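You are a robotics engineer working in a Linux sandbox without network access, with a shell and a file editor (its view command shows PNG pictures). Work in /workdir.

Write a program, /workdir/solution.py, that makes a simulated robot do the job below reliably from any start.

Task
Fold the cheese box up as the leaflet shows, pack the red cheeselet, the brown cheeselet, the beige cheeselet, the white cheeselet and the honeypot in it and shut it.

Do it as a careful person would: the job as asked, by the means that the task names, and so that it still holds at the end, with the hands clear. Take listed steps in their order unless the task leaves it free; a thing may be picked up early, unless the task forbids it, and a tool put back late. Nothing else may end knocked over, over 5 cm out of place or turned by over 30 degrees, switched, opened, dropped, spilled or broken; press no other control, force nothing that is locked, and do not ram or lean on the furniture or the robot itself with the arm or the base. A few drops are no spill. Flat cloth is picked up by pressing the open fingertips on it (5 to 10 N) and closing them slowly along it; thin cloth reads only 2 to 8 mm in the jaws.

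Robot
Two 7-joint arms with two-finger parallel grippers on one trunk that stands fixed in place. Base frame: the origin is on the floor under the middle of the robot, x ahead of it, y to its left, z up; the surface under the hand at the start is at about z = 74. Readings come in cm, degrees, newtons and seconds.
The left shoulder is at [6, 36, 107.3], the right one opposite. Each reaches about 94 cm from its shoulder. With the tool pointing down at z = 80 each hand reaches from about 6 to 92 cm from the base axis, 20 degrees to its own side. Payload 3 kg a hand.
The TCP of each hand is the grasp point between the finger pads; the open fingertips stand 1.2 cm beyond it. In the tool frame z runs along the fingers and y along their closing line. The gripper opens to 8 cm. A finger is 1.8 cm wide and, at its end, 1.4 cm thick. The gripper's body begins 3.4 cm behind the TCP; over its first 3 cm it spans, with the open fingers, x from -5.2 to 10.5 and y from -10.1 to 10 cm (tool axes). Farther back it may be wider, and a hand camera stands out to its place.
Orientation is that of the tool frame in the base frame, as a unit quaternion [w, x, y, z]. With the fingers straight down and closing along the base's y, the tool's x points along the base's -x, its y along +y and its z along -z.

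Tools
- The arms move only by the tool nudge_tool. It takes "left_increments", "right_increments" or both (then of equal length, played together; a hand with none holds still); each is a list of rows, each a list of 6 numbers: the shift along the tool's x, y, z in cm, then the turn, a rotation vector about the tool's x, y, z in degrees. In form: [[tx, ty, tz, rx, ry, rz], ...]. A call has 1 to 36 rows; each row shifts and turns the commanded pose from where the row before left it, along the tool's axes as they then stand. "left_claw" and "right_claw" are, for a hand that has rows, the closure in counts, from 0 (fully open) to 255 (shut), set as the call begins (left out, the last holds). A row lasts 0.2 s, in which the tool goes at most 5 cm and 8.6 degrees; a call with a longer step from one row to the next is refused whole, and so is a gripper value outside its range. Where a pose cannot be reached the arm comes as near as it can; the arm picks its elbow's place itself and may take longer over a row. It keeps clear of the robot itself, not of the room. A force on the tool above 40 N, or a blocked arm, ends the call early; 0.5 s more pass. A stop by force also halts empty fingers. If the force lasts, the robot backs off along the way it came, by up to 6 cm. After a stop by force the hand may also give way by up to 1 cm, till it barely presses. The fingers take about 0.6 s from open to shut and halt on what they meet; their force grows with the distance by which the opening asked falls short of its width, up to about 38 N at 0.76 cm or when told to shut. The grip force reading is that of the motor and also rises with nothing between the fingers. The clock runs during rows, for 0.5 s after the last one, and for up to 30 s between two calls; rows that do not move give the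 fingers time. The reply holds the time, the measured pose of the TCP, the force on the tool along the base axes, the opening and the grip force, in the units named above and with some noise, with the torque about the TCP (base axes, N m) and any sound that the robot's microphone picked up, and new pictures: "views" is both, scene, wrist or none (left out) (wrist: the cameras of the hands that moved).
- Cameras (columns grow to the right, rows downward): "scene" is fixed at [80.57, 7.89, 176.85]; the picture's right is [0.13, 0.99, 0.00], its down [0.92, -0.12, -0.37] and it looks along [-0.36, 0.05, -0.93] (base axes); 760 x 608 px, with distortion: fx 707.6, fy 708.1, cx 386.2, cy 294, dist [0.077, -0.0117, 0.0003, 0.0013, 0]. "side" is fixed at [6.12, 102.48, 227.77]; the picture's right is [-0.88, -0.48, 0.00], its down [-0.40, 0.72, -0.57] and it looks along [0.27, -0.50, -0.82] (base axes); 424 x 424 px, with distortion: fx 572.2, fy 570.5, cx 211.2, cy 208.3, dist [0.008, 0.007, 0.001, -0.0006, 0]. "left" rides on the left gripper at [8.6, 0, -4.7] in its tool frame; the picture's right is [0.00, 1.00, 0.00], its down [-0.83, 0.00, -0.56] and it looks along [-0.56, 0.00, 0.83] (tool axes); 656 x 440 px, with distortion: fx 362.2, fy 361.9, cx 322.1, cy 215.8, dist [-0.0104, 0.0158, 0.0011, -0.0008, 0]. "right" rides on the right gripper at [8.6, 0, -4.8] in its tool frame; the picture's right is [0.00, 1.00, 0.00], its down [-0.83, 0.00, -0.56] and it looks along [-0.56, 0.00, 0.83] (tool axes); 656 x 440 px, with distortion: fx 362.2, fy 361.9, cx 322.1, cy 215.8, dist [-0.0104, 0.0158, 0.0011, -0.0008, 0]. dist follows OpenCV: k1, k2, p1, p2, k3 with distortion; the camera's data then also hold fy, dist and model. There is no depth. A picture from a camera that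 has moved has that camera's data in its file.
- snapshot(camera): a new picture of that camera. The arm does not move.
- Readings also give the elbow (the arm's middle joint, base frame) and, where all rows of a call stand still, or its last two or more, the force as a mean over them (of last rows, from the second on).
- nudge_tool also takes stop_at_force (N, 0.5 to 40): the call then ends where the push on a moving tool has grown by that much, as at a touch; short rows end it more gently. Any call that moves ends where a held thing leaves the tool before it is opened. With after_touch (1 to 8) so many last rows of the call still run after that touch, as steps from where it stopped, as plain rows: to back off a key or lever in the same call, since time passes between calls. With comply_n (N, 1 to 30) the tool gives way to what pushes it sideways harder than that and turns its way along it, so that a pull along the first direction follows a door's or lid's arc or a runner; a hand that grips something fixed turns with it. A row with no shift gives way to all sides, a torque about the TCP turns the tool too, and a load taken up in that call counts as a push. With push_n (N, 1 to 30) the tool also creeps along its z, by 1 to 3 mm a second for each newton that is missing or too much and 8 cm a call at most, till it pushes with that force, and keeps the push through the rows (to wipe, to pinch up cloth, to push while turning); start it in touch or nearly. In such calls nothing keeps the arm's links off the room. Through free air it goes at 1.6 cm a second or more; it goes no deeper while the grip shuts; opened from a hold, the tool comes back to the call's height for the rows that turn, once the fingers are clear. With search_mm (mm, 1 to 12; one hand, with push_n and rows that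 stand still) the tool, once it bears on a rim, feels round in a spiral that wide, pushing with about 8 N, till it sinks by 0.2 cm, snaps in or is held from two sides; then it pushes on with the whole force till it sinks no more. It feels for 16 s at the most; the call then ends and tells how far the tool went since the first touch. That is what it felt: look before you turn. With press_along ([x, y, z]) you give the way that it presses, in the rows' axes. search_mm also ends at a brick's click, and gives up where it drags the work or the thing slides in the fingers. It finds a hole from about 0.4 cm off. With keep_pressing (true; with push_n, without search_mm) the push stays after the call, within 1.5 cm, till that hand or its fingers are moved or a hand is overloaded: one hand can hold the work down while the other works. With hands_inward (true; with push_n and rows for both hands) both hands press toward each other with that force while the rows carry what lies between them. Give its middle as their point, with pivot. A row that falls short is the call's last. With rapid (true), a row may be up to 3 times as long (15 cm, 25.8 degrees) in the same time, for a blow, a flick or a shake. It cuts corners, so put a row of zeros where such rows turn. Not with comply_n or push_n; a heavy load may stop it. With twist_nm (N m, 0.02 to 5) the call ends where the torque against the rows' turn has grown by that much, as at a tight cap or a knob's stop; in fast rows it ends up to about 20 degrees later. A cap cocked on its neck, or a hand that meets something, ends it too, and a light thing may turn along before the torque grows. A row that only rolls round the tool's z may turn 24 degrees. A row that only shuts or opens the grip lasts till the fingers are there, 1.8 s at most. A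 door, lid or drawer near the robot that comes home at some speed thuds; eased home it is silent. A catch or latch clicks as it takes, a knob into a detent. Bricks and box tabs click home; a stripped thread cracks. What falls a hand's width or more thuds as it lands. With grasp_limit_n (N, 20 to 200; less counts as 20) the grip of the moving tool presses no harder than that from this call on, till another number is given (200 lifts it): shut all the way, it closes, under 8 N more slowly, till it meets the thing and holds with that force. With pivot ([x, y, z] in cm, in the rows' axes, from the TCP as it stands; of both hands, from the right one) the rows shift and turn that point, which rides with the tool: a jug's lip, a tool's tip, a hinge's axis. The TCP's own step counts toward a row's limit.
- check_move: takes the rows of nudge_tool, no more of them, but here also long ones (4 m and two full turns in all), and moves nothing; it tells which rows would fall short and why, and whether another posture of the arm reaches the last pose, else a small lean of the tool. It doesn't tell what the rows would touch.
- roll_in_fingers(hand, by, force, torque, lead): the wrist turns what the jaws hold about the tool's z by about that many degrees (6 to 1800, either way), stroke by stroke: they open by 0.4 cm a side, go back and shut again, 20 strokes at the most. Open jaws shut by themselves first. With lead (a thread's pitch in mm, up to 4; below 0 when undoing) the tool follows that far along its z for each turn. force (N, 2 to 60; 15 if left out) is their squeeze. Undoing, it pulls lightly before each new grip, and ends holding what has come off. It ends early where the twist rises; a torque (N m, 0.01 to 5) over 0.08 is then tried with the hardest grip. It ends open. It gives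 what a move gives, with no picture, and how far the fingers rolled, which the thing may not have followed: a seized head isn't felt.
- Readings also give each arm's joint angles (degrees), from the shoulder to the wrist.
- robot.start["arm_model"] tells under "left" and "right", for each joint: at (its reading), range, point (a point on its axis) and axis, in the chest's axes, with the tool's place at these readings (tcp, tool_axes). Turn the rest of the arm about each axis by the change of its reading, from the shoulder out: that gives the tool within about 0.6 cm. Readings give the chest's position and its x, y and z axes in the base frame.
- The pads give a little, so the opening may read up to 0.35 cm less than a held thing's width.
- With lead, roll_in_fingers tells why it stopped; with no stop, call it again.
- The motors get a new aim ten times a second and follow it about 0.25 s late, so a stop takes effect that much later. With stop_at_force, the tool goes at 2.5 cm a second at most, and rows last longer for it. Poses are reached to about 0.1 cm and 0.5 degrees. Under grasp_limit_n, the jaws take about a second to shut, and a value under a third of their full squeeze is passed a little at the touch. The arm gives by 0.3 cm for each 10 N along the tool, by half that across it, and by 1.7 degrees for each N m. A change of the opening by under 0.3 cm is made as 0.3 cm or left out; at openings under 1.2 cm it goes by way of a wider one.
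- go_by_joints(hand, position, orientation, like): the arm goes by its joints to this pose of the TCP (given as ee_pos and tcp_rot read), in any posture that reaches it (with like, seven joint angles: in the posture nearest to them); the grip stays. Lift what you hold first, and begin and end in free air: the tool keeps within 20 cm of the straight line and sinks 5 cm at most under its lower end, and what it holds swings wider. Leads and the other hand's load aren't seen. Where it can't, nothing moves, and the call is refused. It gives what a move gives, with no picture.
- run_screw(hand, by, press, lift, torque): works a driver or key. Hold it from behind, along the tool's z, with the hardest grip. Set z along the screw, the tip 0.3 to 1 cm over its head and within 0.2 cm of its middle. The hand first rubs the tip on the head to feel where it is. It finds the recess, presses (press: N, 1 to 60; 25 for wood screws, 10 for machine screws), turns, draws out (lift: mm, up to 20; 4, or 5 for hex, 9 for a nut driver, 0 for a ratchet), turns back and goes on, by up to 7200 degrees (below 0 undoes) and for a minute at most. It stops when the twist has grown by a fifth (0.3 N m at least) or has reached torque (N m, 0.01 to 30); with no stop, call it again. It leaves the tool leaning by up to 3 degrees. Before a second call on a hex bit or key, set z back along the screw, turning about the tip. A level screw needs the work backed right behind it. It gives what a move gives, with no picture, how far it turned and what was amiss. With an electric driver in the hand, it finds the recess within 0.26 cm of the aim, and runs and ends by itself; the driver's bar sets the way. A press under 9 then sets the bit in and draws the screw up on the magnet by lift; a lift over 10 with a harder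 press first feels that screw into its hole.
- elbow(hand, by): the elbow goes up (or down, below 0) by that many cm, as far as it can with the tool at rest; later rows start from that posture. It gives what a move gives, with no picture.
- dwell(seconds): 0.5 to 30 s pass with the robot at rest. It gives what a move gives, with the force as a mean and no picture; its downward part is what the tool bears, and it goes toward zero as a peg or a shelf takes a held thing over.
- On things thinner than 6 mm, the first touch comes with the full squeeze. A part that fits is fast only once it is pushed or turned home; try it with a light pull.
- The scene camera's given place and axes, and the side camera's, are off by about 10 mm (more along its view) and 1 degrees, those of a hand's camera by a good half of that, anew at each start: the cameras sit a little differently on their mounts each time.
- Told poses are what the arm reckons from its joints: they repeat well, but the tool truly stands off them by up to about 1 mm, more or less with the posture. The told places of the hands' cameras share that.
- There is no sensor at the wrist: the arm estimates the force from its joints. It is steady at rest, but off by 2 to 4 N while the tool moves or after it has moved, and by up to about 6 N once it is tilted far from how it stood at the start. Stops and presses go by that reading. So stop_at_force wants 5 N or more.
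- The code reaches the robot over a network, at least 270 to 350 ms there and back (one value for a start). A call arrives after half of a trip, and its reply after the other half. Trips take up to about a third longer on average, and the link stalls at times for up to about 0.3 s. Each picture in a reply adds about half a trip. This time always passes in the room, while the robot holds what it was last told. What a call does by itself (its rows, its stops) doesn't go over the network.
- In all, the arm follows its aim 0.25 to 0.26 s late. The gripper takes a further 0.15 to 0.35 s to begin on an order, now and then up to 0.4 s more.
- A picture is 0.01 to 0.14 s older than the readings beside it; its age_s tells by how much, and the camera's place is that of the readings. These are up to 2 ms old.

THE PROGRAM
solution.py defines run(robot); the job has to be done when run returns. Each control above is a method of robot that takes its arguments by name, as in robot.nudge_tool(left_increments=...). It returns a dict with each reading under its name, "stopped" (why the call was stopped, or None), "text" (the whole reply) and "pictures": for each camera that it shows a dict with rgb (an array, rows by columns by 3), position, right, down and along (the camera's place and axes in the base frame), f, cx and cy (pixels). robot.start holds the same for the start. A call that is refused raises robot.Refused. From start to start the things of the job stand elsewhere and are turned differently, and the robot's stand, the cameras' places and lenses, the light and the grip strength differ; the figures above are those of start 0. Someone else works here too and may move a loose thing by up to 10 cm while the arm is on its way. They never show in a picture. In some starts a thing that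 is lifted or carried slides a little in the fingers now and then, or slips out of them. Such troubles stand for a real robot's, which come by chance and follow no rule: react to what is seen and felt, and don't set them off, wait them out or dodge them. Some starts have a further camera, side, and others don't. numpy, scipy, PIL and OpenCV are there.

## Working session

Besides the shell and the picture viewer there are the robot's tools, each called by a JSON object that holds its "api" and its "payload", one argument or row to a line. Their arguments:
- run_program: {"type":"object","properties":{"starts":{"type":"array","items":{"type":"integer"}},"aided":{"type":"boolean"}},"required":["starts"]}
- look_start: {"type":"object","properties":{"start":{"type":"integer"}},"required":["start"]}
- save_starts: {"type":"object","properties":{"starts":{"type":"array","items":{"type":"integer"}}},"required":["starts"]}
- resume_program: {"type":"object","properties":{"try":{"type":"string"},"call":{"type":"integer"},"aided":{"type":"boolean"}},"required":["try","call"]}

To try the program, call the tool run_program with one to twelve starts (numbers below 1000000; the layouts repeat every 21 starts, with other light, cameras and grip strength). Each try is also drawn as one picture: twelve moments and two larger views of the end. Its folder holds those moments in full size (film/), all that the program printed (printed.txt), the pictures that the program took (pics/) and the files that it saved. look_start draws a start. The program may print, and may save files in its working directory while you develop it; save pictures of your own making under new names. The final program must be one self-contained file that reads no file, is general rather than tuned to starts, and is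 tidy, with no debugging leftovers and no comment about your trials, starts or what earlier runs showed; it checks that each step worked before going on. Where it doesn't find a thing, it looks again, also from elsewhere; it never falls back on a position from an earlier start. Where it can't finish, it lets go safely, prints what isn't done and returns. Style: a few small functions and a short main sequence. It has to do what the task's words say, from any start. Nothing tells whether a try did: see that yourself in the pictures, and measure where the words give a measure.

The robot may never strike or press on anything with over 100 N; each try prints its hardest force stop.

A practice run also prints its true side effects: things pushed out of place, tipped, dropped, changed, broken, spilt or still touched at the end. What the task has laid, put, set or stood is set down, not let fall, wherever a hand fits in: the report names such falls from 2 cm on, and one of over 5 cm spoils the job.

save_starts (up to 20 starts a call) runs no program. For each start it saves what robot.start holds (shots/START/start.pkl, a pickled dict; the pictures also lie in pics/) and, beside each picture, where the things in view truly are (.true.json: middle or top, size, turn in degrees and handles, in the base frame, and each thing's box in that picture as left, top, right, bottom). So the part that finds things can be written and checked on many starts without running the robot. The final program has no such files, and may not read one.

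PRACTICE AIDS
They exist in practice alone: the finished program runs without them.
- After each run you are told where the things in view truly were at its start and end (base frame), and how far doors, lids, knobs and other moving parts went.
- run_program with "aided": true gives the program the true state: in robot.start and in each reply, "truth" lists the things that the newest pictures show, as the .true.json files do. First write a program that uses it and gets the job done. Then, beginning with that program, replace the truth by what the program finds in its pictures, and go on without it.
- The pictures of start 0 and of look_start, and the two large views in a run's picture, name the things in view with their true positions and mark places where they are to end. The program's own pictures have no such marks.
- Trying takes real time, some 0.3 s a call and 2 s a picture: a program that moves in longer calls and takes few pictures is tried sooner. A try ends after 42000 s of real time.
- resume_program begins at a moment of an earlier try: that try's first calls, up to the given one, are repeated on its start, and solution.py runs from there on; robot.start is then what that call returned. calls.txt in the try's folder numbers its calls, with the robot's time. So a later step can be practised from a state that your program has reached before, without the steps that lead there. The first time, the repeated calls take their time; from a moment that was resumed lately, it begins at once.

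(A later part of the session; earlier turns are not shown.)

```bash
cd /workdir && cat src/2_see.py
```

```text
# The blank: each panel's parent and its corners (u, v) while flat. The first two corners are its hinge.
CARD = 0.3
PANELS = {"base": (None, [(-8.65, -9.15), (8.65, -9.15), (8.65, 9.15), (-8.65, 9.15)])}
for _name, _parent, _start, _end, _half, _tip in (
        ("front", "base", -9.15, -14.06, 8.7, 8.7), ("top", "front", -14.06, -14.75, 8.5, 8.5),
        ("inner", "top", -14.75, -19.5, 8.35, 8.1), ("back", "base", 9.15, 14.06, 8.5, 8.5),
        ("lid", "back", 14.06, 31.37, 8.2, 8.2), ("flap", "lid", 31.37, 35.35, 7.65, 6.5)):
    PANELS[_name] = _parent, [(-_half, _start), (_half, _start), (_tip, _end), (-_tip, _end)]
for _s in (-1, 1):
    PANELS["side", _s] = "base", [(8.65 * _s, -8.8), (8.65 * _s, 8.8), (13.5 * _s, 8.8), (13.5 * _s, -8.8)]
    for _e, _end in ((-1, 14.7), (1, 14.45)):
        PANELS["ear", _s, _e] = ("side", _s), [(u * _s, v * _e) for u, v in (
            (8.85, 8.8), (13.35, 8.8), (13.35, _end - 1.8), (12.35, _end), (8.85, _end))]
    PANELS["wing", _s] = "lid", [(u * _s, v) for u, v in (
        (8.2, 30.6), (8.2, 14.7), (9.8, 15.4), (11.15, 16.9), (12.2, 19.1), (12.2, 29.1))]
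ROLLED = dict.fromkeys(["front", "top", "inner", ("side", -1), ("side", 1), ("ear", -1, -1), ("ear", 1, -1)], 89.0)
SHUT = {"back": 88.0, "lid": 92.0, "flap": 88.0}


def rim_points(corners):
    """Points along a panel's rim, each with the rim's direction there, the panel lying to its left."""
    corners = np.c_[corners, np.zeros(len(corners))]
    if np.cross(corners[1] - corners[0], corners[2] - corners[1])[2] < 0:
        corners = corners[::-1]
    points = []
    for first, last in zip(corners, np.roll(corners, -1, 0)):
        length = np.linalg.norm(last - first)
        count = max(1, int(length / 0.6))
        points += [(first + (last - first) * (i + 0.5) / count, (last - first) / length) for i in range(count)]
    return np.array(points)


RIMS = {name: rim_points(corners) for name, (_, corners) in PANELS.items()}


class Box(Frame):
    """Where the box lies and how far each panel is folded up from its parent."""

    def __init__(self, x, y, yaw, hand=1, angle=None):
        super().__init__(x, y, yaw, hand)
        self.angle = angle or dict.fromkeys(PANELS, 0.0)
        self.placed = {"base": (self.axes, self.point(CARD / 2 * UP))}
        for name, (parent, corners) in list(PANELS.items())[1:]:
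            first, second, third = np.c_[corners[:3], np.zeros(3)]
            axis = (second - first) / np.linalg.norm(second - first)
            spin = turn(axis, self.angle[name] * np.sign(np.cross(axis, third - first)[2]))
            axes, origin = self.placed[parent]
            self.placed[name] = axes @ spin, origin + axes @ (first - spin @ first)

    def changed(self, by=(0, 0, 0), angle=()):
        return Box(self.x + by[0], self.y + by[1], self.yaw + by[2], self.hand, {**self.angle, **dict(angle)})

    def loose(self):
        """The hinges that can still give, and whose angles show in the outline."""
        return branch(["back"]) + ([] if self.angle["front"] > 80 else ["front", ("side", -1), ("side", 1)])

    def slope(self):
        return self.angle["back"] + self.angle["lid"]

    def on(self, name, flat):
        """Where points of the flat blank are now."""
        axes, origin = self.placed[name]
        return origin + np.asarray(flat, float) @ axes.T

    def corners(self, name):
        flat = np.array(PANELS[name][1])
        return self.on(name, np.vstack([np.c_[flat, np.full(len(flat), z)] for z in (-CARD / 2, CARD / 2)]))

    def rims(self):
        """All rim points, and at each the rim's direction, the way out of the panel and the panel's normal."""
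        parts = []
        for name, rim in RIMS.items():
            axes = self.placed[name][0]
            parts.append([self.on(name, rim[:, 0]), rim[:, 1] @ axes.T, np.cross(rim[:, 1], UP) @ axes.T,
                          np.tile(axes[:, 2], (len(rim), 1))])
        return np.concatenate(parts, axis=1)

    def hides(self, points, eye):
        """Which of these points lie behind a panel, seen from the eye."""
        hidden = np.zeros(len(points), bool)
        for name, (axes, origin) in self.placed.items():
            ends, start = (points - origin) @ axes, (eye - origin) @ axes
            crossing = ends + (start - ends) * ends[:, 2:] / (ends[:, 2:] - start[2] + 1e-9)
            out = np.cross(RIMS[name][:, 1], UP)
            inside = (crossing @ out.T < np.sum(out * RIMS[name][:, 0], 1)).all(1)
            hidden |= inside & (ends[:, 2] * np.sign(start[2]) < -0.05)
        return hidden


def branch(hinges):
    """These panels and all that hang on them, parents first."""
    names = []
    for name, (parent, _) in PANELS.items():
        if name in hinges or parent in names:
            names.append(name)
    return names


def sample(image, pixels):
    """The image's values at these pixels (rows of points); NaN outside it."""
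    return cv2.remap(image, np.float32(pixels), None, cv2.INTER_LINEAR, borderValue=(np.nan,) * 4)


class View:
    """A picture from a hand's camera, with its colours taken relative to the table's."""

    def __init__(self, hand, picture, tool, gap):
        self.hand, self.picture = hand, picture
        self.shape = picture["rgb"].shape[:2]
        rgb = cv2.GaussianBlur(np.float32(picture["rgb"]), (0, 0), 0.8) + 3
        rgb[self.fingers(tool, gap)] = np.nan
        colour = np.log(rgb / rgb[..., 1:2])
        colour[..., 1] = np.log(rgb[..., 1])
        table = (colour[..., 0] < -0.07) & (colour[..., 2] > colour[..., 0] + 0.08)
        usual = np.median(colour[table], axis=0)
        self.colour = colour - usual
        self.warmth = (rgb[..., 0] - np.exp(usual[0] - usual[2]) * rgb[..., 2]) / np.exp(usual[1])
        self.card = np.nan_to_num(np.clip(6 * self.colour[..., 0] - 1.3, -1, 1))

    def fingers(self, tool, gap):
        mask = np.zeros(self.shape, np.uint8)
        for side in (-1, 1):
            corners = [(x, side * (gap / 2 + y), z) for z, thick in ((1.6, 2.0), (-2.6, 3.4))
                       for x in (-1.6, 1.6) for y in (-0.5, thick)]
            pixels = self.project(tool[0] + np.array(corners) @ tool[1].T)
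            cv2.fillConvexPoly(mask, cv2.convexHull(np.int32(pixels)), 1)
        return mask > 0

    def camera(self, mount=None):
        mount = self.hand.mount if mount is None else mount
        axes = np.column_stack([self.picture[key] for key in ("right", "down", "along")])
        return self.picture["position"] + axes @ mount[:3], axes @ turn(mount[3:], 1)

    def project(self, points, mount=None):
        position, axes = self.camera(mount)
        x, y, z = np.moveaxis((points - position) @ axes, -1, 0)
        x, y = (np.clip(value / np.maximum(z, 0.1), -2, 2) for value in (x, y))
        lens = self.picture
        k1, k2, p1, p2, k3 = lens.get("dist", [0] * 5)
        r = np.minimum(x * x + y * y, 1.5)
        gain = 1 + r * (k1 + r * (k2 + r * k3))
        return np.stack([lens["cx"] + lens["f"] * (x * gain + 2 * p1 * x * y + p2 * (r + 2 * x * x)),
                         lens["cy"] + lens.get("fy", lens["f"]) * (y * gain + 2 * p2 * x * y + p1 * (r + 2 * y * y))], -1)

    def mask(self, box):
        mask = np.zeros(self.shape, np.uint8)
        for name in PANELS:
            cv2.fillConvexPoly(mask, cv2.convexHull(np.int32(16 * self.project(box.corners(name)))), 1, shift=4)
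        return np.float32(mask)

    def rims(self, rims, mount=None):
        """The rim points in the picture, at the card's outer face, and the way out of their panel."""
        point, along, out, normal = rims
        pixel, ahead, outside, face = self.project(
            np.array([point, point + 0.1 * along, point + 0.1 * out, point + CARD / 2 * normal]), mount)
        across = (ahead - pixel)[:, ::-1] * [1, -1]
        across /= np.linalg.norm(across, axis=1, keepdims=True) + 1e-9
        across *= np.sign(np.sum(across * (outside - pixel), 1, keepdims=True))
        return pixel + across * np.abs(np.sum(across * (face - pixel), 1, keepdims=True)), across

    def agreement(self, box):
        """How well the box's silhouette covers the card in the picture, and its rims lie on steps in brightness."""
        rims = box.rims()
        pixel, across = self.rims(rims[:, ~box.hides(rims[0], self.camera()[0])])
        inside, outside = sample(self.colour[..., 1], pixel + np.multiply.outer([-2, 2], across))
        return np.sum(self.mask(box) * self.card) / 40 + np.nansum(np.minimum(np.abs(inside - outside) / 0.3, 1) - 0.4)

    def outline(self, box, reach):
        """Follows the box's outline against the table: which rim points show there, and where."""
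        pixel, across = self.rims(box.rims())
        ray = lambda steps: pixel[:, None] + across[:, None] * np.asarray(steps)[:, None]
        free = (sample(self.mask(box), ray([2, 3.5, 5])) < 0.1).all(1)
        steps = np.arange(-reach - 2, reach + 2.1, 0.5)
        warmth = sample(self.warmth, ray(steps))
        fall = np.nan_to_num(warmth[:, :-6] - warmth[:, 6:]) * (warmth[:, 6:] < 0.5 * warmth[:, :-6])
        best = np.argmax(fall[:, 1:-1], 1) + 1
        before, peak, after = (fall[np.arange(len(fall)), best + i] for i in (-1, 0, 1))
        found = free & (peak > 0.12) & (peak >= before) & (peak >= after) & np.isfinite(warmth).all(1)
        offset = steps[best + 3] + 0.25 * (after - before) / np.maximum(2 * peak - before - after, 1e-6)
        return found, (pixel + across * offset[:, None])[found], across[found], free & np.isfinite(warmth).all(1)


def fit(box, views, hinges=(), calibrate=False, reaches=(10, 5, 2.5)):
    """Moves the box, these hinges and, if asked, the cameras on their mounts till the outline fits."""
    hands = list(dict.fromkeys(view.hand for view in views)) if calibrate else []
    for reach in reaches:
        seen = [view.outline(box, reach) for view in views]

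        def moved(values):
            return box.changed(values[:3], {name: box.angle[name] + by for name, by in zip(hinges, values[3:])})

        def errors(values):
            rims, mounts = moved(values).rims(), dict(zip(hands, values[3 + len(hinges):].reshape(-1, 6)))
            misses = [np.sum((view.rims(rims[:, found], mounts.get(view.hand))[0] - pixel) * across, 1)
                      for view, (found, pixel, across, _) in zip(views, seen)]
            return np.concatenate([*misses, values[:3] * 0.1, values[3:3 + len(hinges)] * 0.2, values[3 + len(hinges):]])

        start = np.concatenate([np.zeros(3 + len(hinges)), *[hand.mount for hand in hands]])
        values = least_squares(errors, start, loss="soft_l1", f_scale=reach / 5, max_nfev=8).x
        for hand, mount in zip(hands, values[3 + len(hinges):].reshape(-1, 6)):
            hand.mount = mount
        good = np.sum(np.abs(errors(values)[:-len(values)]) < 1.5) / max(1, sum(part[3].sum() for part in seen))
        box = moved(values)
    return box, good


def grid(height, low=(12, -90), high=(120, 90), step=0.5):
    x, y = np.meshgrid(np.arange(low[0], high[0], step), np.arange(low[1], high[1], step), indexing="ij")
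    return np.dstack([x, y, np.full_like(x, TABLE + height)])


def locate(box, views, turns):
    """Searches the whole table for the box's silhouette, turned by one of these angles."""
    cells, best = grid(CARD), (-np.inf, box)
    cards = [np.pad(np.nan_to_num(sample(view.card, view.project(cells))), 100) for view in views]
    for turned in (box.changed((0, 0, angle)) for angle in turns):
        scores = 0
        for view, card in zip(views, cards):
            shape, eye = np.zeros((201, 201), np.uint8), view.camera()[0]
            for name in PANELS:
                rays = turned.corners(name) - eye
                shadow = eye + rays * (TABLE + CARD - eye[2]) / rays[:, 2:] - box.origin
                cv2.fillConvexPoly(shape, cv2.convexHull(np.int32(np.round(shadow[:, 1::-1] * 2 + 100))), 1)
            pattern = 4.0 * shape - 3 * cv2.dilate(shape, np.ones((7, 7))) - 0.7 * cv2.erode(shape, np.ones((9, 9)))
            scores += cv2.matchTemplate(card, np.float32(pattern), cv2.TM_CCORR)
        _, score, _, (j, i) = cv2.minMaxLoc(scores)
        if score > best[0]:
            best = score, Box(*cells[i, j, :2], turned.yaw, box.hand, box.angle)
    return best[1]


def agreement(box, views):
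    return sum(view.agreement(box) for view in views)


def swing(box, views, name):
    """Tries this hinge at all angles, and keeps the one that agrees best with the pictures."""
    start = box.angle[name]
    score = lambda angle: agreement(box.changed(angle={name: angle}), views) - 0.05 * abs(angle - start)
    rough = max([start, *range(-24, 125, 4)], key=score)
    return box.changed(angle={name: max(rough + np.arange(-2, 2.1), key=score)})


def follow(box, views, hinges):
    """Finds the box again after a step that was to bring these hinges to these angles."""
    turns = range(-8, 9, 2) if hinges else range(-45, 46, 3)
    guesses = [locate(locate(guess, views, turns), views, [0]) for guess in (box, box.changed(angle=hinges))]
    box = max((fit(guess, views, guess.loose(), reaches=(8, 4))[0] for guess in guesses), key=lambda guess: agreement(guess, views))
    for name in branch(hinges):
        box = swing(box, views, name)
    return fit(box, views, box.loose(), reaches=(4, 2.5))


# Each item's radius and height, and the colours of two rings round its label, taken relative to the label's.
ITEMS = {"red cheeselet": (2.6, 2.3, (0.52, -0.77, -0.12), (0.46, -0.95, -0.1)),
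         "brown cheeselet": (2.6, 2.3, (0.23, -0.5, -0.27), (0.2, -0.73, -0.24)),
         "beige cheeselet": (2.6, 2.3, (0.06, -0.13, -0.15), (0.01, -0.44, -0.12)),
         "white cheeselet": (2.6, 2.3, (-0.01, -0.03, 0), (-0.07, -0.34, 0)),
         "honeypot": (2.15, 3.0, (0.07, -0.28, -0.32), (-0.06, -0.82, -0.12))}
POT = "honeypot"
WHITE = (0.28, 0.58, -0.07)


def likeness(colour, usual, leeway=1.0):
    return np.nan_to_num(np.exp(-np.sum(((colour - usual) / (leeway * np.array([0.14, 0.45, 0.13]))) ** 2, -1)))


def item_scores(view, name, low, high, step):
    """How well this item's white label and the rings round it fit at each cell of a grid."""
    radius, height, border, flank = ITEMS[name]
    cells = grid(height, low, high, step)
    colour, foot = (sample(view.colour, view.project(cells - drop * UP)) for drop in (0, height))
    distance = step * np.hypot(*(np.indices((2 * int(4 / step) + 1,) * 2) - int(4 / step)))

    def mean(image, inner, outer):
        ring = np.float32(np.clip(np.minimum(distance - inner, outer - distance) / step + 0.5, 0, 1))
        return cv2.filter2D(np.nan_to_num(np.float32(image)), -1, ring / ring.sum())

    white, label = likeness(colour, WHITE), mean(colour, -1, 1.4)
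    beyond = np.where(np.isnan(colour[..., 0]), 0.35, np.minimum(white, likeness(np.where(np.isnan(foot), colour, foot), WHITE)))
    alone = mean(white, -1, 1.4) - 3 * mean(beyond, radius + 0.3, radius + 1.3)
    return (alone * mean(colour[..., 0] > 0.12, 1.6, 2) ** 2 * likeness(mean(colour, 1.6, 2.1) - label, border, [1.4, 0.8, 1.5])
            * likeness(mean(colour, 2.2, 2.5) - label, flank, [1.3, 0.7, 1.2]))


def find_items(views, last, middle=(66, 0), reach=(54, 90), step=0.3):
    """Where the items show in a part of the table, each near its last place if it has one. The best match chooses first."""
    low, high = np.subtract(middle, reach), np.add(middle, reach)
    cells, found = grid(0, low, high, step)[..., :2], {}
    scores = {name: np.max([item_scores(view, name, low, high, step) for view in views], 0).clip(0) for name in ITEMS}
    scores["white cheeselet"] **= 2     # it has to match well, since a corner of paper resembles it
    for name, place in last.items():
        scores[name][np.linalg.norm(cells - place, axis=-1) > 13] = 0
    while scores:
        name = max(scores, key=lambda name: scores[name].max())
        score = scores.pop(name)
        if score.max() > 0.25:
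            found[name] = cells.reshape(-1, 2)[score.argmax()]
            for rest in scores.values():
                rest[np.linalg.norm(cells - found[name], axis=-1) < 4] = 0
    return found


def find_lying(views, items, middle=(66, 0), reach=(54, 90)):
    """Where the honeypot lies on its side and which way its gold lid points, if it shows so."""
    radius, cells, best = ITEMS[POT][0], grid(3, np.subtract(middle, reach), np.add(middle, reach), 0.3), (0.3, None)
    free = np.all([np.linalg.norm(cells[..., :2] - items[name], axis=-1) > 4 for name in items if name != POT], 0)
    for view in views:
        red, _, blue = np.moveaxis(np.nan_to_num(view.colour), -1, 0)
        vivid, tint = np.clip((red - blue - 0.4) / 0.3, 0, 1), (red + blue - 0.04) / 0.2
        amber, gold = vivid * np.clip(tint, 0, 1), vivid * np.clip(-tint, 0, 1)
        near = [cv2.blur(np.nan_to_num(sample(image, view.project(cells))), (11, 11)) for image in (amber, gold)]
        rough = cells.reshape(-1, 3)[np.argmax(near[0] * near[1] * free)]
        places, sight = grid(radius, rough[:2] - 2.4, rough[:2] + 2.5, 0.2).reshape(-1, 1, 3), view.camera()[0] - rough
        for lid in (turn(UP, angle) @ U for angle in range(0, 360, 4)):
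            ring = np.array([turn(lid, angle) @ UP for angle in range(-120, 121, 10)])
            ring = radius * ring[ring @ sight > 0.1 * np.linalg.norm(sight)]
            body, band = (np.mean([np.nan_to_num(sample(image, view.project(places + ring + step * lid))) for step in steps], (0, 2))
                          for image, steps in ((amber, (-1.3, -0.8, -0.2, 0.4)), (gold, (1.0, 1.3))))
            if np.max(body * band) > best[0]:
                best = np.max(body * band), (places[np.argmax(body * band), 0, :2], lid)
    return best[1]


def label_shows(views, place, height):
    """Whether the white label of an item shows at this place."""
    cells = grid(height, place - 1.2, place + 1.25, 0.1)
    return np.mean([likeness(sample(view.colour, view.project(cells)), WHITE, [1, 1.5, 1]) for view in views]) > 0.45


def centred(view, name, place):
    """The middle of an item's outline against the table."""
    radius, height = ITEMS[name][:2]
    for _ in range(3):
        cells = grid(0.6 * height, place - 4, place + 4.05, 0.1)
        inside = np.linalg.norm(cells[..., :2] - place, axis=-1) < radius + 0.8
        place = cells[inside & (sample(view.colour, view.project(cells))[..., 0] > 0.12)][:, :2].mean(0)
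    return place


class Table:
    """A map of the table: its near edge, its bare part, and how far each cell is from what stands at its back."""

    def __init__(self, views, blank, items):
        cells = grid(0, step=1)
        self.cells = cells[..., :2]
        bare = np.any([likeness(sample(view.colour, view.project(cells)), 0, [0.8, 1.5, 0.6]) > 0.3 for view in views], 0)
        bare = cv2.morphologyEx(np.uint8(bare), cv2.MORPH_OPEN, np.ones((3, 3))) > 0
        x, middle = cells[..., 0], np.abs(cells[0, :, 1]) < 30
        self.edge = np.percentile(x[np.argmax(bare, 0), 0][middle], 30)
        u, v, _ = np.moveaxis(blank.local(cells), -1, 0)
        bare |= (np.abs(u) < 15) & (v > -21) & (v < 37) & (x > self.edge)
        for place in items.values():
            bare |= np.linalg.norm(self.cells - place, axis=-1) < 6
        bare = cv2.morphologyEx(np.uint8(bare), cv2.MORPH_CLOSE, np.ones((5, 5)))
        self.far = x[(bare == 0) & middle & (x > self.edge + 25)].min(initial=x.max())
        self.margin = cv2.distanceTransform(bare, cv2.DIST_L2, 5)
        self.room = cv2.distanceTransform(bare | (x < self.far - 3), cv2.DIST_L2, 5)

    def room_at(self, points):
        i, j = np.clip(np.round(points[:, :2] - self.cells[0, 0]), 0, np.array(self.room.shape) - 1).astype(int).T
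        return self.room[i, j]


VIEWPOINTS = (40, 30, 46), (52, 22, 42), (32, 42, 46)


class Bench:
    """Both hands, and what their cameras last saw."""

    def __init__(self, robot):
        self.robot = robot
        self.hands = left, right = Hand(robot, "left"), Hand(robot, "right")
        left.other, right.other = right, left
        self.box = self.table = self.goal = self.front = self.rear = self.views = None
        self.items, self.last_push = {}, np.zeros(2)

    def view(self, hand):
        reply = self.robot.snapshot(camera=hand.name)
        hand.listen(reply)
        return View(hand, reply["pictures"][hand.name], hand.pose, hand.gap)

    def views_from(self, x, y, height):
        """Pictures of the table from high above, and then from the usual viewpoints."""
        for hand in sorted(self.hands, key=lambda hand: hand.side * hand.pose[0][1]):
            hand.reach(ROOM.tool([x, y * hand.side, height], -U), 36, gap=8)
        views = [self.view(hand) for hand in self.hands]
        self.go_home()
        return views + [self.view(hand) for hand in self.hands]

    def go_home(self):
        for hand in sorted(self.hands, key=lambda hand: hand.pressing):
            hand.go_home()
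        for hand in self.hands:
            hand.spread()

    def let_go(self):
        for hand in sorted(self.hands, key=lambda hand: hand.pressing):
            hand.let_go()

    def survey(self):
        """Finds the flat blank and the items, and learns from the blank how the cameras sit."""
        views = []
        for viewpoint in VIEWPOINTS:
            views += self.views_from(*viewpoint)
            blank = locate(Box(52, 0, 0), views, range(-180, 180, 3))
            self.box, good = fit(blank, views, calibrate=True, reaches=(14, 7, 3.5, 2.5))
            self.items = find_items(views, {})
            if good > 0.7 and len(self.items) == len(ITEMS):
                self.table = Table(views, self.box, self.items)
                return
        raise Failed("the box and the five items were not all found")

    def note(self, found):
        self.items.update({name: place for name, place in found.items() if self.table.room_at(place[None])[0] > 2})

    def search(self, name):
        """Looks all over the table for an item that is not near its last place."""
        others = {other: place for other, place in self.items.items() if other != name}
        self.go_home()
        for viewpoint in VIEWPOINTS:
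            views = self.views_from(*viewpoint)
            found = find_items(views, others)
            lying = name == POT and name not in found and find_lying(views, others)
            if lying:
                found[name] = lying[0]
            if name in found:
                return self.note(found)

    def look(self, hinges):
        """Finds the box and the items again. If the box does not fit, all its hinges are measured, also from above."""
        self.views = [self.view(hand) for hand in self.hands]
        box, good = follow(self.box, self.views, hinges)
        if good < 0.6:
            box, good = follow(self.box, self.views_from(*VIEWPOINTS[0]), {name: box.angle[name] for name in box.loose()})
        if good < 0.45:
            raise Failed("the box was not found again")
        self.box = box
        self.note(find_items(self.views, self.items))
```

```bash
cd /workdir && cat src/3_carry.py
```

```text
GRASP = 1.0         # height of the fingertips above an item's foot
LIFT = 7.0          # how far it is lifted to clear the walls
SLOTS = dict(zip(ITEMS, [(3.9, -3.9), (-3.9, -3.9), (3.9, 3.9), (-3.9, 3.9), (0, 0)]))
MIDDLE = np.array([0, 7.0, 0])      # the flat blank's centre of friction, and its friction's mean radius
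GYRATION = 17.5
CORNERS = np.vstack([rim[::4, 0] for rim in RIMS.values()])
# Where a fingertip can push the flat blank, each with the way out of its rim there.
PUSHES = [(np.array([u * s, v, 0]), out * [s, 1, 1]) for s in (-1, 1) for u, v, out in (
    (8.2, -17.8, U), (13.35, -11, U), (13.5, -5, U), (13.5, 0, U), (13.5, 4, U), (13.5, 7, U), (13.35, 11, U),
    (12.2, 21, U), (12.2, 27.5, U), (7, 33.7, U), (0.5, -19.5, -V), (5, -19.7, -V), (0.5, 35.35, V), (4.5, 35.35, V))]
BODY = np.array([(x, y, z) for x, y in ((-3, 10), (3, 10), (-3, -10), (3, -10), (3, 5), (3, -5), (10.5, 2), (10.5, -2), (-5, 0))
                 for z in (-3.4, -8)])


def item_pose(place, height, camera, lean):
    """Leaning raises the camera's side of the hand."""
    return ROOM.tool([*place, height], camera, sin(lean) * camera - cos(lean) * UP)


def nearest_hand(bench, place):
    return min(bench.hands, key=lambda hand: np.linalg.norm(place - hand.shoulder))


def lean_for(hand, place):
    """How far the hand has to lean forward to reach this place."""
    return np.interp(np.linalg.norm(place - hand.shoulder), [76, 80.5, 83.5, 86, 88.4], [0, 10, 20, 28, 38])


def approach(bench, hand, place, lean, angles=(90, 60, 120, 30, 150, 0, 180)):
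    """The camera's direction for a hand at this place, such that the gripper keeps off what stands about."""
    if lean > 6:
        angles = hand.bearing(place - hand.shoulder) + np.array([0, -12, 12, -24, 24])

    def room(angle):
        position, axes = item_pose(place, GRASP, hand.heading(angle), lean)
        return min(bench.table.room_at(position + BODY @ axes.T).min(), 3.5)

    return hand.heading(max(angles, key=room))


def hover(bench, hand, place, camera, lean):
    hand.reach(item_pose(place, 12, camera, lean), 22, gap=8)
    return bench.view(hand)


def grasp(hand, name, pose, width):
    hand.move((pose[0] + 3.5 * UP, pose[1]))
    if hand.feel(-3.5 * UP, force=8, step=0.5):
        raise Failed(f"the fingers did not get down beside the {name}")
    hand.grip(0, grasp_limit_n=20)
    if abs(hand.gap - width) > 0.7:
        raise Failed(f"the fingers missed the {name}")


def pick_up(bench, hand, name, lean):
    """Takes the item, after a look at it from just above."""
    last = bench.items[name]
    camera = approach(bench, hand, last, lean)
    view = hover(bench, hand, last, camera, lean)
    found = find_items([view], bench.items, last, 16, 0.2)
    bench.note(found)
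    lying = name == POT and name not in found and find_lying([view], bench.items, last, 14)
    if lying:
        stand_up(bench, hand, *lying)
        raise Failed(f"the {name} had to be stood up first")
    if name not in found:
        bench.search(name)
    if name not in found or np.linalg.norm(found[name] - last) > 3:
        raise Failed(f"the {name} is no longer where it was")
    grasp(hand, name, item_pose(centred(view, name, found[name]), GRASP, camera, lean), 2 * ITEMS[name][0])


def carry(bench, hand, name, lift, way, pose):
    """Lifts the held item, takes it through the poses of the way, and lets go of it once it stands at the last pose."""
    width = hand.gap
    try:
        hand.shift(lift * UP, step=1.5)
        hand.move(*way, (pose[0] + lift * UP, pose[1]), step=1.8)
        hand.move((pose[0] + 1.5 * UP, pose[1]), step=1, stop_at_force=10)
        hand.feel(-1.6 * UP)
    finally:
        bench.items[name] = hand.tip()[:2]
    if abs(hand.gap - width) > 0.5:
        raise Failed(f"the {name} slipped out")
    hand.grip(width + 0.85, grasp_limit_n=200)
    hand.shift(3 * UP, step=1)


def in_the_way(bench, places, path=(), margin=0):
    """Which of these places the blank passes on this path or its way in, or the fingers that fold it."""
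    points = np.c_[places, np.zeros(len(places))]
    u, v, _ = bench.goal.local(points).T
    found = (np.abs(u) < 21.5 + margin) & (v > -31 - margin) & (v < 43 + margin)
    for pose in (bench.box, *path):
        u, v, _ = pose.local(points).T
        found |= np.hypot(np.maximum(np.abs(u) - 10, 0), np.maximum(np.abs(v - 7.9) - 24, 0)) < 9.5 + margin
    return found


def free_spot(bench, hand, name, nearest, farthest, path=()):
    """The free spot next to the item that lies within these distances from the hand's shoulder."""
    table = bench.table
    spots = table.cells[(table.margin > 6) & (table.room > 12)]
    distance = np.linalg.norm(spots - hand.shoulder, axis=1)
    spots = spots[(distance > nearest) & (distance < farthest) & ~in_the_way(bench, spots, path, 2)]
    for other in bench.items.keys() - {name}:
        spots = spots[np.linalg.norm(spots - bench.items[other], axis=1) > 9.5]
    if not len(spots):
        raise Failed(f"there is no free spot for the {name}")
    return spots[np.argmin(np.linalg.norm(spots - bench.items[name], axis=1))]


def set_aside(bench, name, path=()):
    """Moves the item to a free spot that an upright hand reaches well."""
    hand = nearest_hand(bench, bench.items[name])
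    lean = lean_for(hand, bench.items[name])
    spot = free_spot(bench, hand, name, 38 + 0.8 * lean, 74, path)
    pick_up(bench, hand, name, lean)
    carry(bench, hand, name, 4, [], item_pose(spot, GRASP, approach(bench, hand, spot, lean), lean))


def stand_up(bench, hand, place, lid):
    """Takes the fallen honeypot by its ends and lays it in the open; then takes it round its body and turns it upright."""
    (radius, height), bench.items[POT] = ITEMS[POT][:2], place
    spot = free_spot(bench, hand, POT, 52, 71)
    across = (hand.bearing(np.cross(UP, lid)) - 45) % 180 + 45
    camera = approach(bench, hand, place, 0, [across, across - 180] if across > 130 else [across])
    lean = lean_for(hand, place) * np.sign(camera[0])
    hand.reach(item_pose(place, 12, camera, lean), 12)
    grasp(hand, POT, item_pose(place, 1.4, camera, lean), height)
    wanted = hand.heading(hand.bearing(spot - hand.shoulder) - 60)
    way = [item_pose(spot, 1.4 + LIFT, direction, 0) for direction in (camera, hand.heading(90))]
    carry(bench, hand, POT, LIFT, way, item_pose(spot, 1.4, np.cross(UP, wanted) * (camera @ np.cross(UP, lid)), 0))
    lying = find_lying([hover(bench, hand, spot, wanted, 0)], bench.items, spot, 8)
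    if not lying or lying[1] @ wanted < 0.7:
        raise Failed(f"the {POT} did not stay as it was laid")
    place, lid = lying
    grasp(hand, POT, item_pose(place, 0.95, lid, -17), 2 * radius)
    carry(bench, hand, POT, 4, [], item_pose(spot, 1.5, lid, 46))


def packed(bench, name):
    return label_shows(bench.views, bench.box.point([*SLOTS[name], 0])[:2], CARD + ITEMS[name][1])


def pack(bench, name):
    """Carries the item low, round the raised lid, and sets it down in its slot."""
    box, place = bench.box, bench.items[name]
    hand = nearest_hand(bench, place)
    if np.linalg.norm(place - hand.shoulder) > 76:
        return set_aside(bench, name)
    slot, outward = np.array([*SLOTS[name], 0]), hand.side * box.hand
    camera = outward * np.sign(slot[1]) * slot / np.linalg.norm(slot) if slot.any() else outward * V
    lean = 4 if camera @ slot >= 0 else 0
    at = lambda u, v, camera, height=GRASP + LIFT: box.tool([u, v, height], camera, sin(lean) * camera - cos(lean) * UP)
    pick_up(bench, hand, name, lean)
    u, v, _ = box.local(hand.tip())
    side, near, way = -1 if u < -10 else 1, np.clip(u, -21, 21), []
    if v > 3:
        way = [(at(near, v, V)[0], hand.aim[1]), at(near, v, outward * V), at(near, v, side * U),
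               at(15 * side, v, side * U), at(15 * side, 3, side * U)]
    carry(bench, hand, name, LIFT, way, at(*slot[:2], camera, GRASP + CARD))
    hand.rise(24)


def choose_place(bench):
    """The blank is folded lying across the robot, with its lid to the side that takes less turning."""
    side = 1 if cos(bench.box.yaw) > 0 else -1
    edge, far = bench.table.edge, bench.table.far
    x = max(min(np.clip(edge + 20, 52, 55), far - 24), edge + 17)
    bench.goal = Box(x, -4 * side, 90 - 90 * side, side)
    bench.box = Box(bench.box.x, bench.box.y, bench.box.yaw, side)
    bench.rear, bench.front = bench.hands[::side]
    for hand in bench.hands:
        hand.set_home(x)


def misplacement(frame, goal):
    return np.sqrt(np.mean(np.sum((frame.point(CORNERS) - goal.point(CORNERS)) ** 2, 1)))


def pushed(box, point, out):
    """The poses that a flat blank goes through when a fingertip pushes it at this point."""
    spin = np.degrees(box.hand * np.cross(point - MIDDLE, -out)[2] / GYRATION ** 2)
    path, middle = [box], box.point(MIDDLE)
    for step in (0.25,) * 8 + (0.5,) * 30:
        yaw = path[-1].yaw + spin * step
        turned = Frame(0, 0, yaw, box.hand)
        middle = middle - step * turned.axes @ out
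        path.append(Frame(*(middle - turned.point(MIDDLE))[:2], yaw, box.hand))
    return path


def plan_push(bench):
    """The push that brings the blank nearest to its place and keeps blank and hand clear of other things."""
    box, table, best = bench.box, bench.table, (0.1, None)
    least = min(2.5, table.room_at(box.point(CORNERS)).min())
    nearest = min(table.edge + 16, box.point(MIDDLE)[0] - 0.5)
    for (point, out), hand in product(PUSHES, bench.hands):
        start = box.point(point + 2.5 * out)[:2]
        camera = approach(bench, hand, start, 0)
        worth = (1 if start[0] > table.edge else 0.6) * (0.3 if np.linalg.norm(start - bench.last_push) < 1 else 1)
        path = pushed(box, point, out)
        for i, pose in enumerate(path):
            tip = pose.point(point + 1.4 * out)[:2] if i else start
            position, axes = item_pose(tip, 0, camera, 0)
            if (not 32 < np.linalg.norm(tip - hand.shoulder) < 77 or tip[1] * hand.side < -12
                    or table.room_at(position + BODY @ axes.T).min() < 0.5 or abs(pose.yaw - box.yaw) > 40
                    or table.room_at(pose.point(CORNERS)).min() < least or pose.point(MIDDLE)[0] < nearest):
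                break
            gain = worth * (misplacement(box, bench.goal) - misplacement(pose, bench.goal)) + 0.001 * tip[1] * hand.side
            if i and gain > best[0]:
                best = gain, (hand, camera, point, out, path[:i + 1])
    if not best[1]:
        raise Failed("the blank cannot be pushed to its place")
    return best[1]


def push_blank(bench, hand, camera, point, out, path):
    def at(pose, height, away=0.0):
        way = pose.axes @ out
        finger = 0.9 * abs(way @ camera) + FINGER * abs(np.cross(way, camera)[2])
        return item_pose(pose.point(point + (finger + away) * out)[:2], height, camera, 0)

    bench.last_push = bench.box.point(point + 2.5 * out)[:2]
    hand.reach(at(path[0], 1.0, 0.8), gap=0)
    height = hand.tip()[2] - TABLE + 0.11 if hand.touch_table() else 0.18
    hand.move(at(path[0], height, 0.8), *[at(pose, height) for pose in path], step=0.6, stop_at_force=15)
    hand.move(at(path[-1], height + 0.3, 0.8))
```

```bash
cd /workdir && for f in build xx tt z q l pp x_roll12.py x_head.txt x_tail.txt aid.py; do echo "=== $f"; cat dev/$f; done; ls | head -80
```

```text
=== build
#!/usr/bin/env python3
# dev/build [aid|truth] [try call] [extra.py]
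import sys,glob,pickle,zlib,base64,py_compile,os
os.chdir('/workdir')
a=sys.argv[1:]
s=''.join(open(f).read() for f in sorted(glob.glob('src/[1-9]*.py')))
if a:
    s+=open('dev/aid.py').read()+'USE_TRUTH[0] = %s\n'%(a[0]=='truth')
    extra=[x for x in a if x.endswith('.py')]; a=[x for x in a if not x.endswith('.py')]
    if len(a)>1:
        S=pickle.load(open(glob.glob('runs/%s*'%a[1])[0]+'/states.pkl','rb')); n=int(a[2])
        s+='import zlib, base64\nRESUME = pickle.loads(zlib.decompress(base64.b64decode(%r)))\n'%base64.b64encode(zlib.compress(pickle.dumps(dict(S[n],n=n,table=S['table']))))
    for x in extra: s+=open(x).read()
open('solution.py','w').write(s); py_compile.compile('solution.py',doraise=True)
=== xx
#!/bin/bash
# dev/xx try call < body: builds an experiment that replaces fold_tray
cd /workdir; (cat dev/x_head.txt; cat; echo; cat dev/x_tail.txt) > dev/x_now.py; dev/build aid $1 $2 dev/x_now.py
=== tt
#!/bin/bash
for d in /workdir/runs/$1*; do grep -E "^RES (T|CRASH|PRINT)|heard|its limit" $d/log.txt | sed -E 's/  +/ /g; s/\[ /[/g; s/ \]/]/g; s/^RES T //; s/ tip//; s/ q \[[^]]*\]//; s/ oF \[[^]]*\]//; s/ err \[[^]]*\]//; s/\.\]/]/g; s/\. / /g' | cut -c1-${2:-140}; done
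=== z
#!/bin/bash
# dev/z run [n] [width]: last n log lines, compact
for d in /workdir/runs/$1*; do tail -${2:-30} $d/log.txt | sed -E 's/  +/ /g; s/\[ /[/g; s/ \]/]/g; s/ q \[[^]]*\]//; s/ oF \[[^]]*\]//; s/ err \[[^]]*\]//; s/ r[0-9.]+ F/ F/; s/STOP stopped in row ([0-9]+)[^:]*: the force on the tool changed[^[]*/TOUCH\1/; s/ tip//; s/^RES //' | cut -c1-${3:-150}; done
=== q
#!/bin/bash
# dev/q run [width]: compact result: only troubles and hinge results
for d in /workdir/runs/$1*; do echo "== $(basename $d)"; grep -E "^RES|limit|out of reach" $d/log.txt | grep -v CLEARANCE | sed -E 's/^RES //; s/  +/ /g; s/\[ /[/g; s/ q \[[^]]*\]//; s/ err \[[^]]*\]//; s/ t[0-9]+ / /; s/ cheeselet//g; s/STOP stopped in row ([0-9]+) \((.)[^:]*: the force on the tool pas.*/LIMIT \2/; s/ oF \[[^]]*\]//; s/ r[0-9.]+ F/ F/' | tr '\n' '@' | sed -E 's/@look//g; s/@> /; /g' | tr '@' '\n' | cut -c1-${2:-3000}; done
=== l
#!/bin/bash
# dev/l run first last [width]: the moves between two calls
awk -v a=$2 -v b=$3 '/^#/{n=substr($1,2)+0; if(n>=a&&n<=b)print}' /workdir/runs/$1*/log.txt | sed -E 's/  +/ /g; s/\[ /[/g; s/ \]/]/g; s/ q \[[^]]*\]//; s/STOP stopped in row ([0-9]+)[^:]*: the force on the tool changed.*/TOUCH\1/; s/STOP stopped in row ([0-9]+)[^:]*: the force on the tool pas.*/LIMIT\1/; s/ tip//' | cut -c1-${4:-130}
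=== pp
#!/usr/bin/env python3
# dev/pp cols scale run n [n...] [run n...]: the pictures of these calls (n-1 and n for a look)
import sys; sys.path.insert(0,'/workdir/dev')
from data import *
ims=[]
for a in sys.argv[3:]:
    if 'start' in a: run=glob.glob('/workdir/runs/'+a)[0]; S=shots(run); continue
    for s in S:
        if s['n']==int(a.rstrip('x')) or (s['n']==int(a.rstrip('x'))-1 and a[-1]!='x'):
            im=cv2.imread(s['file']); cv2.putText(im,'%s %d'%(run.split('/')[-1],s['n']),(5,20),0,0.6,(0,255,255),2); ims.append(im)
cv2.imwrite('/workdir/dev/v.png',mont(ims,int(sys.argv[1]),float(sys.argv[2])))
=== x_roll12.py


def T(bench, tag):
    hand = bench.front
    r = bench.robot.r.snapshot(camera='scene'); bench.robot.n += 1
    S = {t['name']: t for t in r['truth']}
    keys = ['front', 'top', 'inner', ('side', -1), ('side', 1), ('ear', -1, -1), ('ear', 1, -1)]
    if any(tname(k, bench.box.hand) not in S for k in keys[:5]):
        r = bench.robot.r.snapshot(camera=hand.name); bench.robot.n += 1
        S.update({t['name']: t for t in r['truth']})
    b = S.get('cheese box', {})
    hand.listen(r)
    log('RES T', tag, 'tip', FR[0].local(hand.tip())[1:], 'F', (hand.force @ FR[0].axes).round(0)[1:], 'g%.2f' % hand.gap, 'box', FR[0].local(b['centre']).round(1)[:2] if b else '', b.get('tilt') or '',
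        ' '.join('%s=%.0f' % (short(k), S[tname(k, bench.box.hand)]['now']) for k in keys if tname(k, bench.box.hand) in S), 'CLICK' if hand.heard_click else '')


BENCH = []
_latch = latch_front
def latch_front(hand, box):
    hand.heard_click = False
    T(BENCH[0], 'down')
    _latch(hand, box)
    T(BENCH[0], 'open')


def fold_tray(bench):
    BENCH.append(bench)
    weak = int(round(bench.robot.start['left_ee_pos'][0] * 100)) % 2
    log('RES weak', weak)
    for side in (-1, 1):
        crease(bench, ("side", side), 11, start_side, side)
    for side in (1, -1):
        crease(bench, ("side", side), 45, raise_side, side, 125, 0)
        if weak: crease(bench, ("side", side), 75, raise_side, side, 153, 15)
        else: crease(bench, ("side", side), 83, raise_side, side, 160, 15)
    T(bench, 'sides')
    for side in (1, -1):
        crease(bench, ("ear", side, 1), 25, pinch_ear, side)
        crease(bench, ("ear", side, -1), 62, turn_ear, side, -1)
    crease(bench, "front", 13, start_front)
    T(bench, 'before')
    ensure(bench, "roll the front wall over", lambda: bench.box.angle["front"] > 80, roll_front, hinges=ROLLED, tries=1)
    T(bench, 'end')
    raise SystemExit


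_run2 = run
def run(robot):
    try: _run2(robot)
    except SystemExit: pass
=== x_head.txt


def T(bench, tag):
    hand = bench.front
    r = bench.robot.r.snapshot(camera='scene'); bench.robot.n += 1
    S = {t['name']: t for t in r['truth']}
    keys = ['front', 'top', 'inner', ('side', -1), ('side', 1), ('ear', -1, -1), ('ear', 1, -1)]
    if any(tname(k, bench.box.hand) not in S for k in keys[:5]):
        r = bench.robot.r.snapshot(camera=hand.name); bench.robot.n += 1
        S.update({t['name']: t for t in r['truth']})
    b = S.get('cheese box', {})
    hand.listen(r)
    log('RES T', tag, 'tip', FR[0].local(hand.tip())[1:], 'F', (hand.force @ FR[0].axes).round(0)[1:], 'g%.2f' % hand.gap, 'box', FR[0].local(b['centre']).round(1)[:2] if b else '', b.get('tilt') or '',
        ' '.join('%s=%.0f' % (short(k), S[tname(k, bench.box.hand)]['now']) for k in keys if tname(k, bench.box.hand) in S), 'CLICK' if hand.heard_click else '')


=== x_tail.txt
_run2 = run
def run(robot):
    try: _run2(robot)
    except SystemExit: pass
=== aid.py


# ---- development wrapper (not part of the final program) ----
import pickle, re, time as _time
np.set_printoptions(precision=2, suppress=True, linewidth=200)
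LOG = open('log.txt', 'w', buffering=1)
def log(*a): LOG.write(' '.join(map(str, a)) + '\n')
FR = [ROOM]
LAST = [None]
SHOTS = []
def odd(r): return [l for l in r['text'].split('\n') if not l.startswith(('time','left_','right_','chest','stops so far','left joints','right joints','stopped','STOP','taken','truth','picture')) and l.strip() and 'pics/' not in l and not (r['stopped'] and r['stopped'][:30] in l)] or ''
_play = Hand.play
def play(self, rows, gap=None, **o):
    aim = self.aim
    ok = _play(self, rows, gap, **o)
    fr = FR[0]; ax = fr.axes
    log('#%d t%.0f' % (self.robot.n, self.reply['time']), self.name[0].upper(), len(rows), 'tip', fr.local(self.tip()), 'err', (self.pose[0]-aim[0])@ax, 'r%.1f' % np.degrees(Rotation.from_matrix(self.pose[1].T@aim[1]).magnitude()), 'F', (self.force@ax).round(1), 'g%.2f/%.0f' % (self.gap, self.reply[self.name+'_grasp_force']), 'q', np.array(self.reply[self.name+'_joint angles']).round().astype(int), 'oF', (np.array(self.reply[self.other.name+'_ft_force'])@ax).round(1), ('STOP '+self.reply['stopped'][:110] if self.reply['stopped'] else ''), odd(self.reply))
    return ok
Hand.play = play
_BOXES = [(-3,3,-10.1,10.1,-10.5,-3.4),(-5.2,10.5,-2.6,2.6,-9,-3.4),(-5.5,5.5,-5.5,5.5,-25,-10.5)]
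_P = np.array([[x,y,z] for c in _BOXES for x in np.linspace(c[0],c[1],5) for y in np.linspace(c[2],c[3],7) for z in np.linspace(c[4],c[5],4)])
def _clearance(a, b):
    best = 99
    for (p1,r1),(p2,r2) in ((a,b),(b,a)):
        Q = (_P@r1.T+p1-p2)@r2
        for c in _BOXES:
            lo, hi = np.array(c[0::2]), np.array(c[1::2])
            best = min(best, np.linalg.norm(np.maximum(0, np.maximum(lo-Q, Q-hi)), axis=1).min())
    return best
_rows = Hand.rows
def rows(self, poses, step):
    other = self.other.pose; prev = self.aim; m = 99
    for q in poses:
        if min(np.linalg.norm(q[0]-other[0]), np.linalg.norm(prev[0]-other[0])) < 35:
            n = int(np.linalg.norm(q[0]-prev[0])/2.5)+1
            m = min([m]+[_clearance((prev[0]+(q[0]-prev[0])*(i+1)/n, q[1]), other) for i in range(n)])
        prev = q
    if m < 1.5: log('RES CLEARANCE %.1f' % m, self.name, FR[0].local(poses[-1][0]))
    return _rows(self, poses, step)
Hand.rows = rows
TRUTH = {}
class Counted:
    def __init__(self, r, n=0): self.r, self.n, self.start, self.Refused, self.tag = r, n, r.start, r.Refused, ''
    def __getattr__(self, k):
        f = getattr(self.r, k)
        def g(*a, **o):
            self.n += 1
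            r = f(*a, **o)
            if k == 'snapshot':
                for t in r.get('truth', []): TRUTH[t['name']] = t
                SHOTS.append(dict(n=self.n, tag=self.tag, camera=o['camera'], truth=r.get('truth'), reply={k: v for k, v in r.items() if k not in ('pictures', 'truth')}))
                pickle.dump(SHOTS, open('shots.pkl', 'wb'))
            if k != 'nudge_tool' and k != 'check_move' and (odd(r) or r['stopped']): log('#%d' % self.n, k, r['stopped'], str(odd(r))[:200])
            return r
        return g
_view = Bench.view
def view(self, hand):
    v = _view(self, hand); SHOTS[-1].update(tool=hand.pose, gap=hand.gap, mount=hand.mount.copy()); pickle.dump(SHOTS, open('shots.pkl', 'wb')); return v
Bench.view = view
def errors(bench):
    b, t = bench.box, TRUTH.get('cheese box')
    if t: log('RES box', np.array([b.x, b.y, b.yaw]), 'err', np.array([b.x-t['centre'][0], b.y-t['centre'][1], (b.yaw-t['yaw']+180) % 360-180]), ' '.join('%s%s' % (n[:3], (p-TRUTH[n]['centre'][:2]).round(1)) for n, p in bench.items.items() if n in TRUTH))
def tname(key, hand):
    if isinstance(key, str): return 'cheese box ' + dict(front='front wall', top='wall top', inner='inner wall', back='back wall', lid='lid', flap='lid flap')[key]
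    lr = 'right' if key[1] * hand > 0 else 'left'
    return 'cheese box %s %s' % (lr, dict(side='side', wing='lid wing', ear=('back' if key[-1] > 0 else 'front') + ' ear')[key[0]])
def short(k): return k[:2].upper() if isinstance(k, str) else k[0][0] + ''.join('+' if x > 0 else '-' for x in k[1:])
def true_box(hand, old):
    t = TRUTH['cheese box']
    return Box(*t['centre'][:2], t['yaw'], hand, {k: TRUTH[tname(k, hand)]['now'] if k != 'base' and tname(k, hand) in TRUTH else old.angle[k] for k in PANELS})
STATES = {}
USE_TRUTH = [True]
_look = Bench.look
_follow = follow
def follow(*a):
    r = _follow(*a)
    if r[1] < 0.8: log('RES quality %.2f' % r[1])
    return r
def look(self, hinges=()):
    self.robot.tag = (self.robot.n, dict(hinges))
    before = (self.box.x, self.box.y, self.box.yaw, self.box.hand, self.box.angle)
    for n in [n for n in TRUTH if n.startswith('cheese box ')]: del TRUTH[n]
    if USE_TRUTH[0]:
        views = self.views = [self.view(h) for h in self.hands]
        t = true_box(self.box.hand, self.box)
        self.box, good = fit(t, views, reaches=(4, 2.5))
        if misplacement(self.box, t) > 0.4: log('RES fit off', misplacement(self.box, t)); self.box = t
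        self.items.update({n: np.array(TRUTH[n]['centre'][:2]) for n in ITEMS if n in TRUTH})
    else:
        _look(self, hinges)
    b = self.box
    if 'cheese box' in TRUTH:
        t = true_box(b.hand, b)
        log('RES look #%d t%.0f' % (self.robot.n, max(h.reply['time'] for h in self.hands)), np.array([b.x, b.y, b.yaw]).round(1), 'err', np.array([b.x-t.x, b.y-t.y, (b.yaw-t.yaw+180) % 360-180]).round(1), 'tilt%s' % TRUTH['cheese box']['tilt'] if TRUTH['cheese box']['tilt'] else '',
            ' '.join('%s%s%.0f%s' % (short(k), '=' if k != 'base' and tname(k, b.hand) in TRUTH else '~', t.angle[k], '(%+.0f)' % (b.angle[k]-t.angle[k]) if abs(b.angle[k]-t.angle[k]) > 2 else '') for k in PANELS if abs(t.angle[k]-before[4][k]) > 2 or abs(b.angle[k]-t.angle[k]) > 4 or k in hinges),
            ' '.join('%s%s' % (n[:3], (p-TRUTH[n]['centre'][:2]).round(1)) for n, p in self.items.items() if n in TRUTH and np.linalg.norm(p-TRUTH[n]['centre'][:2]) > 1))
    else:
        log('RES look #%d t%.0f' % (self.robot.n, max(h.reply['time'] for h in self.hands)), np.array([b.x, b.y, b.yaw]).round(1), ' '.join('%s=%.0f' % (short(k), b.angle[k]) for k in PANELS if abs(b.angle[k]-before[4][k]) > 2 or k in hinges))
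    FR[0] = b
    for s in SHOTS[-2:]: s['before'] = before
    pickle.dump(SHOTS, open('shots.pkl', 'wb'))
    STATES[self.robot.n] = dict(box=(b.x, b.y, b.yaw, b.hand, b.angle), goal=(self.goal.x, self.goal.y, self.goal.yaw, self.goal.hand), items=dict(self.items), mounts=[h.mount for h in self.hands])
    STATES['table'] = self.table.__dict__
    pickle.dump(STATES, open('states.pkl', 'wb'))
Bench.look = look
_print = print
def print(*a): _print(*a); log('RES PRINT', *a)
EXPECT = dict(start_side=lambda s: {('side', s): 19.5}, raise_side=lambda s, g, w: {('side', s): 86 if w else 62, ('ear', s, 1): -13 if w else 0}, turn_ear=lambda s, e, g=140, *a: {('ear', s, e): 75 if g == 140 else 97},
              start_front=lambda: {'front': 26}, roll_front=lambda: {'front': 90, 'top': 87, 'inner': 92, ('side', 1): 89, ('side', -1): 89, ('ear', 1, -1): 90, ('ear', -1, -1): 90},
              start_wing=lambda s: {('wing', s): 22}, raise_wing=lambda s, g, w: {('wing', s): 88 if w else 62}, pinch_ear=lambda s: {('ear', s, 1): 47}, raise_back=lambda: {'back': 34}, bend_flap=lambda: {'flap': 51},
              shut_lid=lambda: dict(back=88, lid=87, flap=90), press_lid=lambda: dict(back=90, lid=90))
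def _named(f):
    def g(*a, **o):
        log('RES >', f.__name__, *[x for x in a[1:] if isinstance(x, (int, str))]); f(*a, **o)
        if USE_TRUTH[0] and f.__name__ in EXPECT: a[0].box = a[0].box.changed(angle=EXPECT[f.__name__](*a[1:]))
    g.__name__ = f.__name__
    return g
for _n in 'stand_up pinch_ear set_aside push_blank start_side raise_side turn_ear start_front roll_front start_wing raise_wing raise_back bend_flap pack shut_lid press_lid'.split(): globals()[_n] = _named(globals()[_n])
_run = run
RESUME = None
def run(robot):
    robot = Counted(robot, RESUME['n'] if RESUME else 0); robot.tag = 'survey'
    if RESUME:
        def survey(self):
            self.box, self.goal, self.items = Box(*RESUME['box']), Box(*RESUME['goal']), RESUME['items']
            for h, m in zip(self.hands, RESUME['mounts']): h.mount = m
            self.table = Table.__new__(Table); self.table.__dict__ = RESUME['table']
            self.rear, self.front = self.hands[::self.box.hand]; FR[0] = self.box
            for h in self.hands: h.set_home(self.goal.x)
            self.views = [self.view(h) for h in self.hands]
        Bench.survey = survey
        if max(RESUME['box'][4].values()) > 10: globals()['lay_out'] = lambda bench: None
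        if RESUME['box'][4]['inner'] > 60 and RESUME['box'][4]['ear', 1, 1] > 80: globals()['fold_tray'] = lambda bench: None
        if RESUME['box'][4]['lid'] > 20: globals()['fold_lid'] = globals()['fill'] = lambda bench: None
    try: _run(robot)
    except Exception:
        import traceback
        for l in traceback.format_exc().split('\n')[-12:]:
            if l.strip(' ~^'): log('RES CRASH', l[:160])
    log('RES END call', robot.n)
def TR(bench, hand, tag, keys=None):
    r = bench.robot.r.snapshot(camera=hand.name); bench.robot.n += 1
    T = {t['name']: t for t in r['truth']}; b = T.get('cheese box', {})
    SHOTS.append(dict(n=bench.robot.n, tag='TR', camera=hand.name, truth=r['truth']))
    log('RES T', tag, 'tip', FR[0].local(hand.tip()), 'F', (hand.force @ FR[0].axes).round(0), 'box', FR[0].local(b['centre']).round(1) if b else '', ' '.join('%s=%.0f' % (short(k), T[tname(k, bench.box.hand)]['now']) for k in PANELS if k != 'base' and tname(k, bench.box.hand) in T and abs(T[tname(k, bench.box.hand)]['now']) > 1.5))
def TL(bench, tag, cam=None):
    r = bench.robot.r.snapshot(camera=cam or bench.front.name); bench.robot.n += 1
    T = {t['name'][11:]: t for t in r['truth']}; b = T.get('', {})
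    SHOTS.append(dict(n=bench.robot.n, tag='TR', camera=cam or bench.front.name, truth=r['truth'])); pickle.dump(SHOTS, open('shots.pkl', 'wb'))
    g = lambda k: '%s%.0f' % (k[:2] + k.split()[-1][:2], T[k]['now']) if k in T else ''
    fr = Frame(*b['centre'][:2], b['yaw'], bench.box.hand) if b else FR[0]
    wall = 'flapmid%s' % fr.local(T['lid flap']['centre'])[1:].round(1) if 'lid flap' in T else ''
    log('RES T', bench.robot.n, tag, 'box', FR[0].local(b['centre'])[:2].round(1) if b else '', b.get('tilt') or '', wall, *[g(k) for k in ('back wall', 'lid', 'lid flap')],
        'rF', (bench.rear.force @ fr.axes).round(0), 'fF', (bench.front.force @ fr.axes).round(0))
__pycache__
dev
pics
runs
shots
solution.py
src
start0
```

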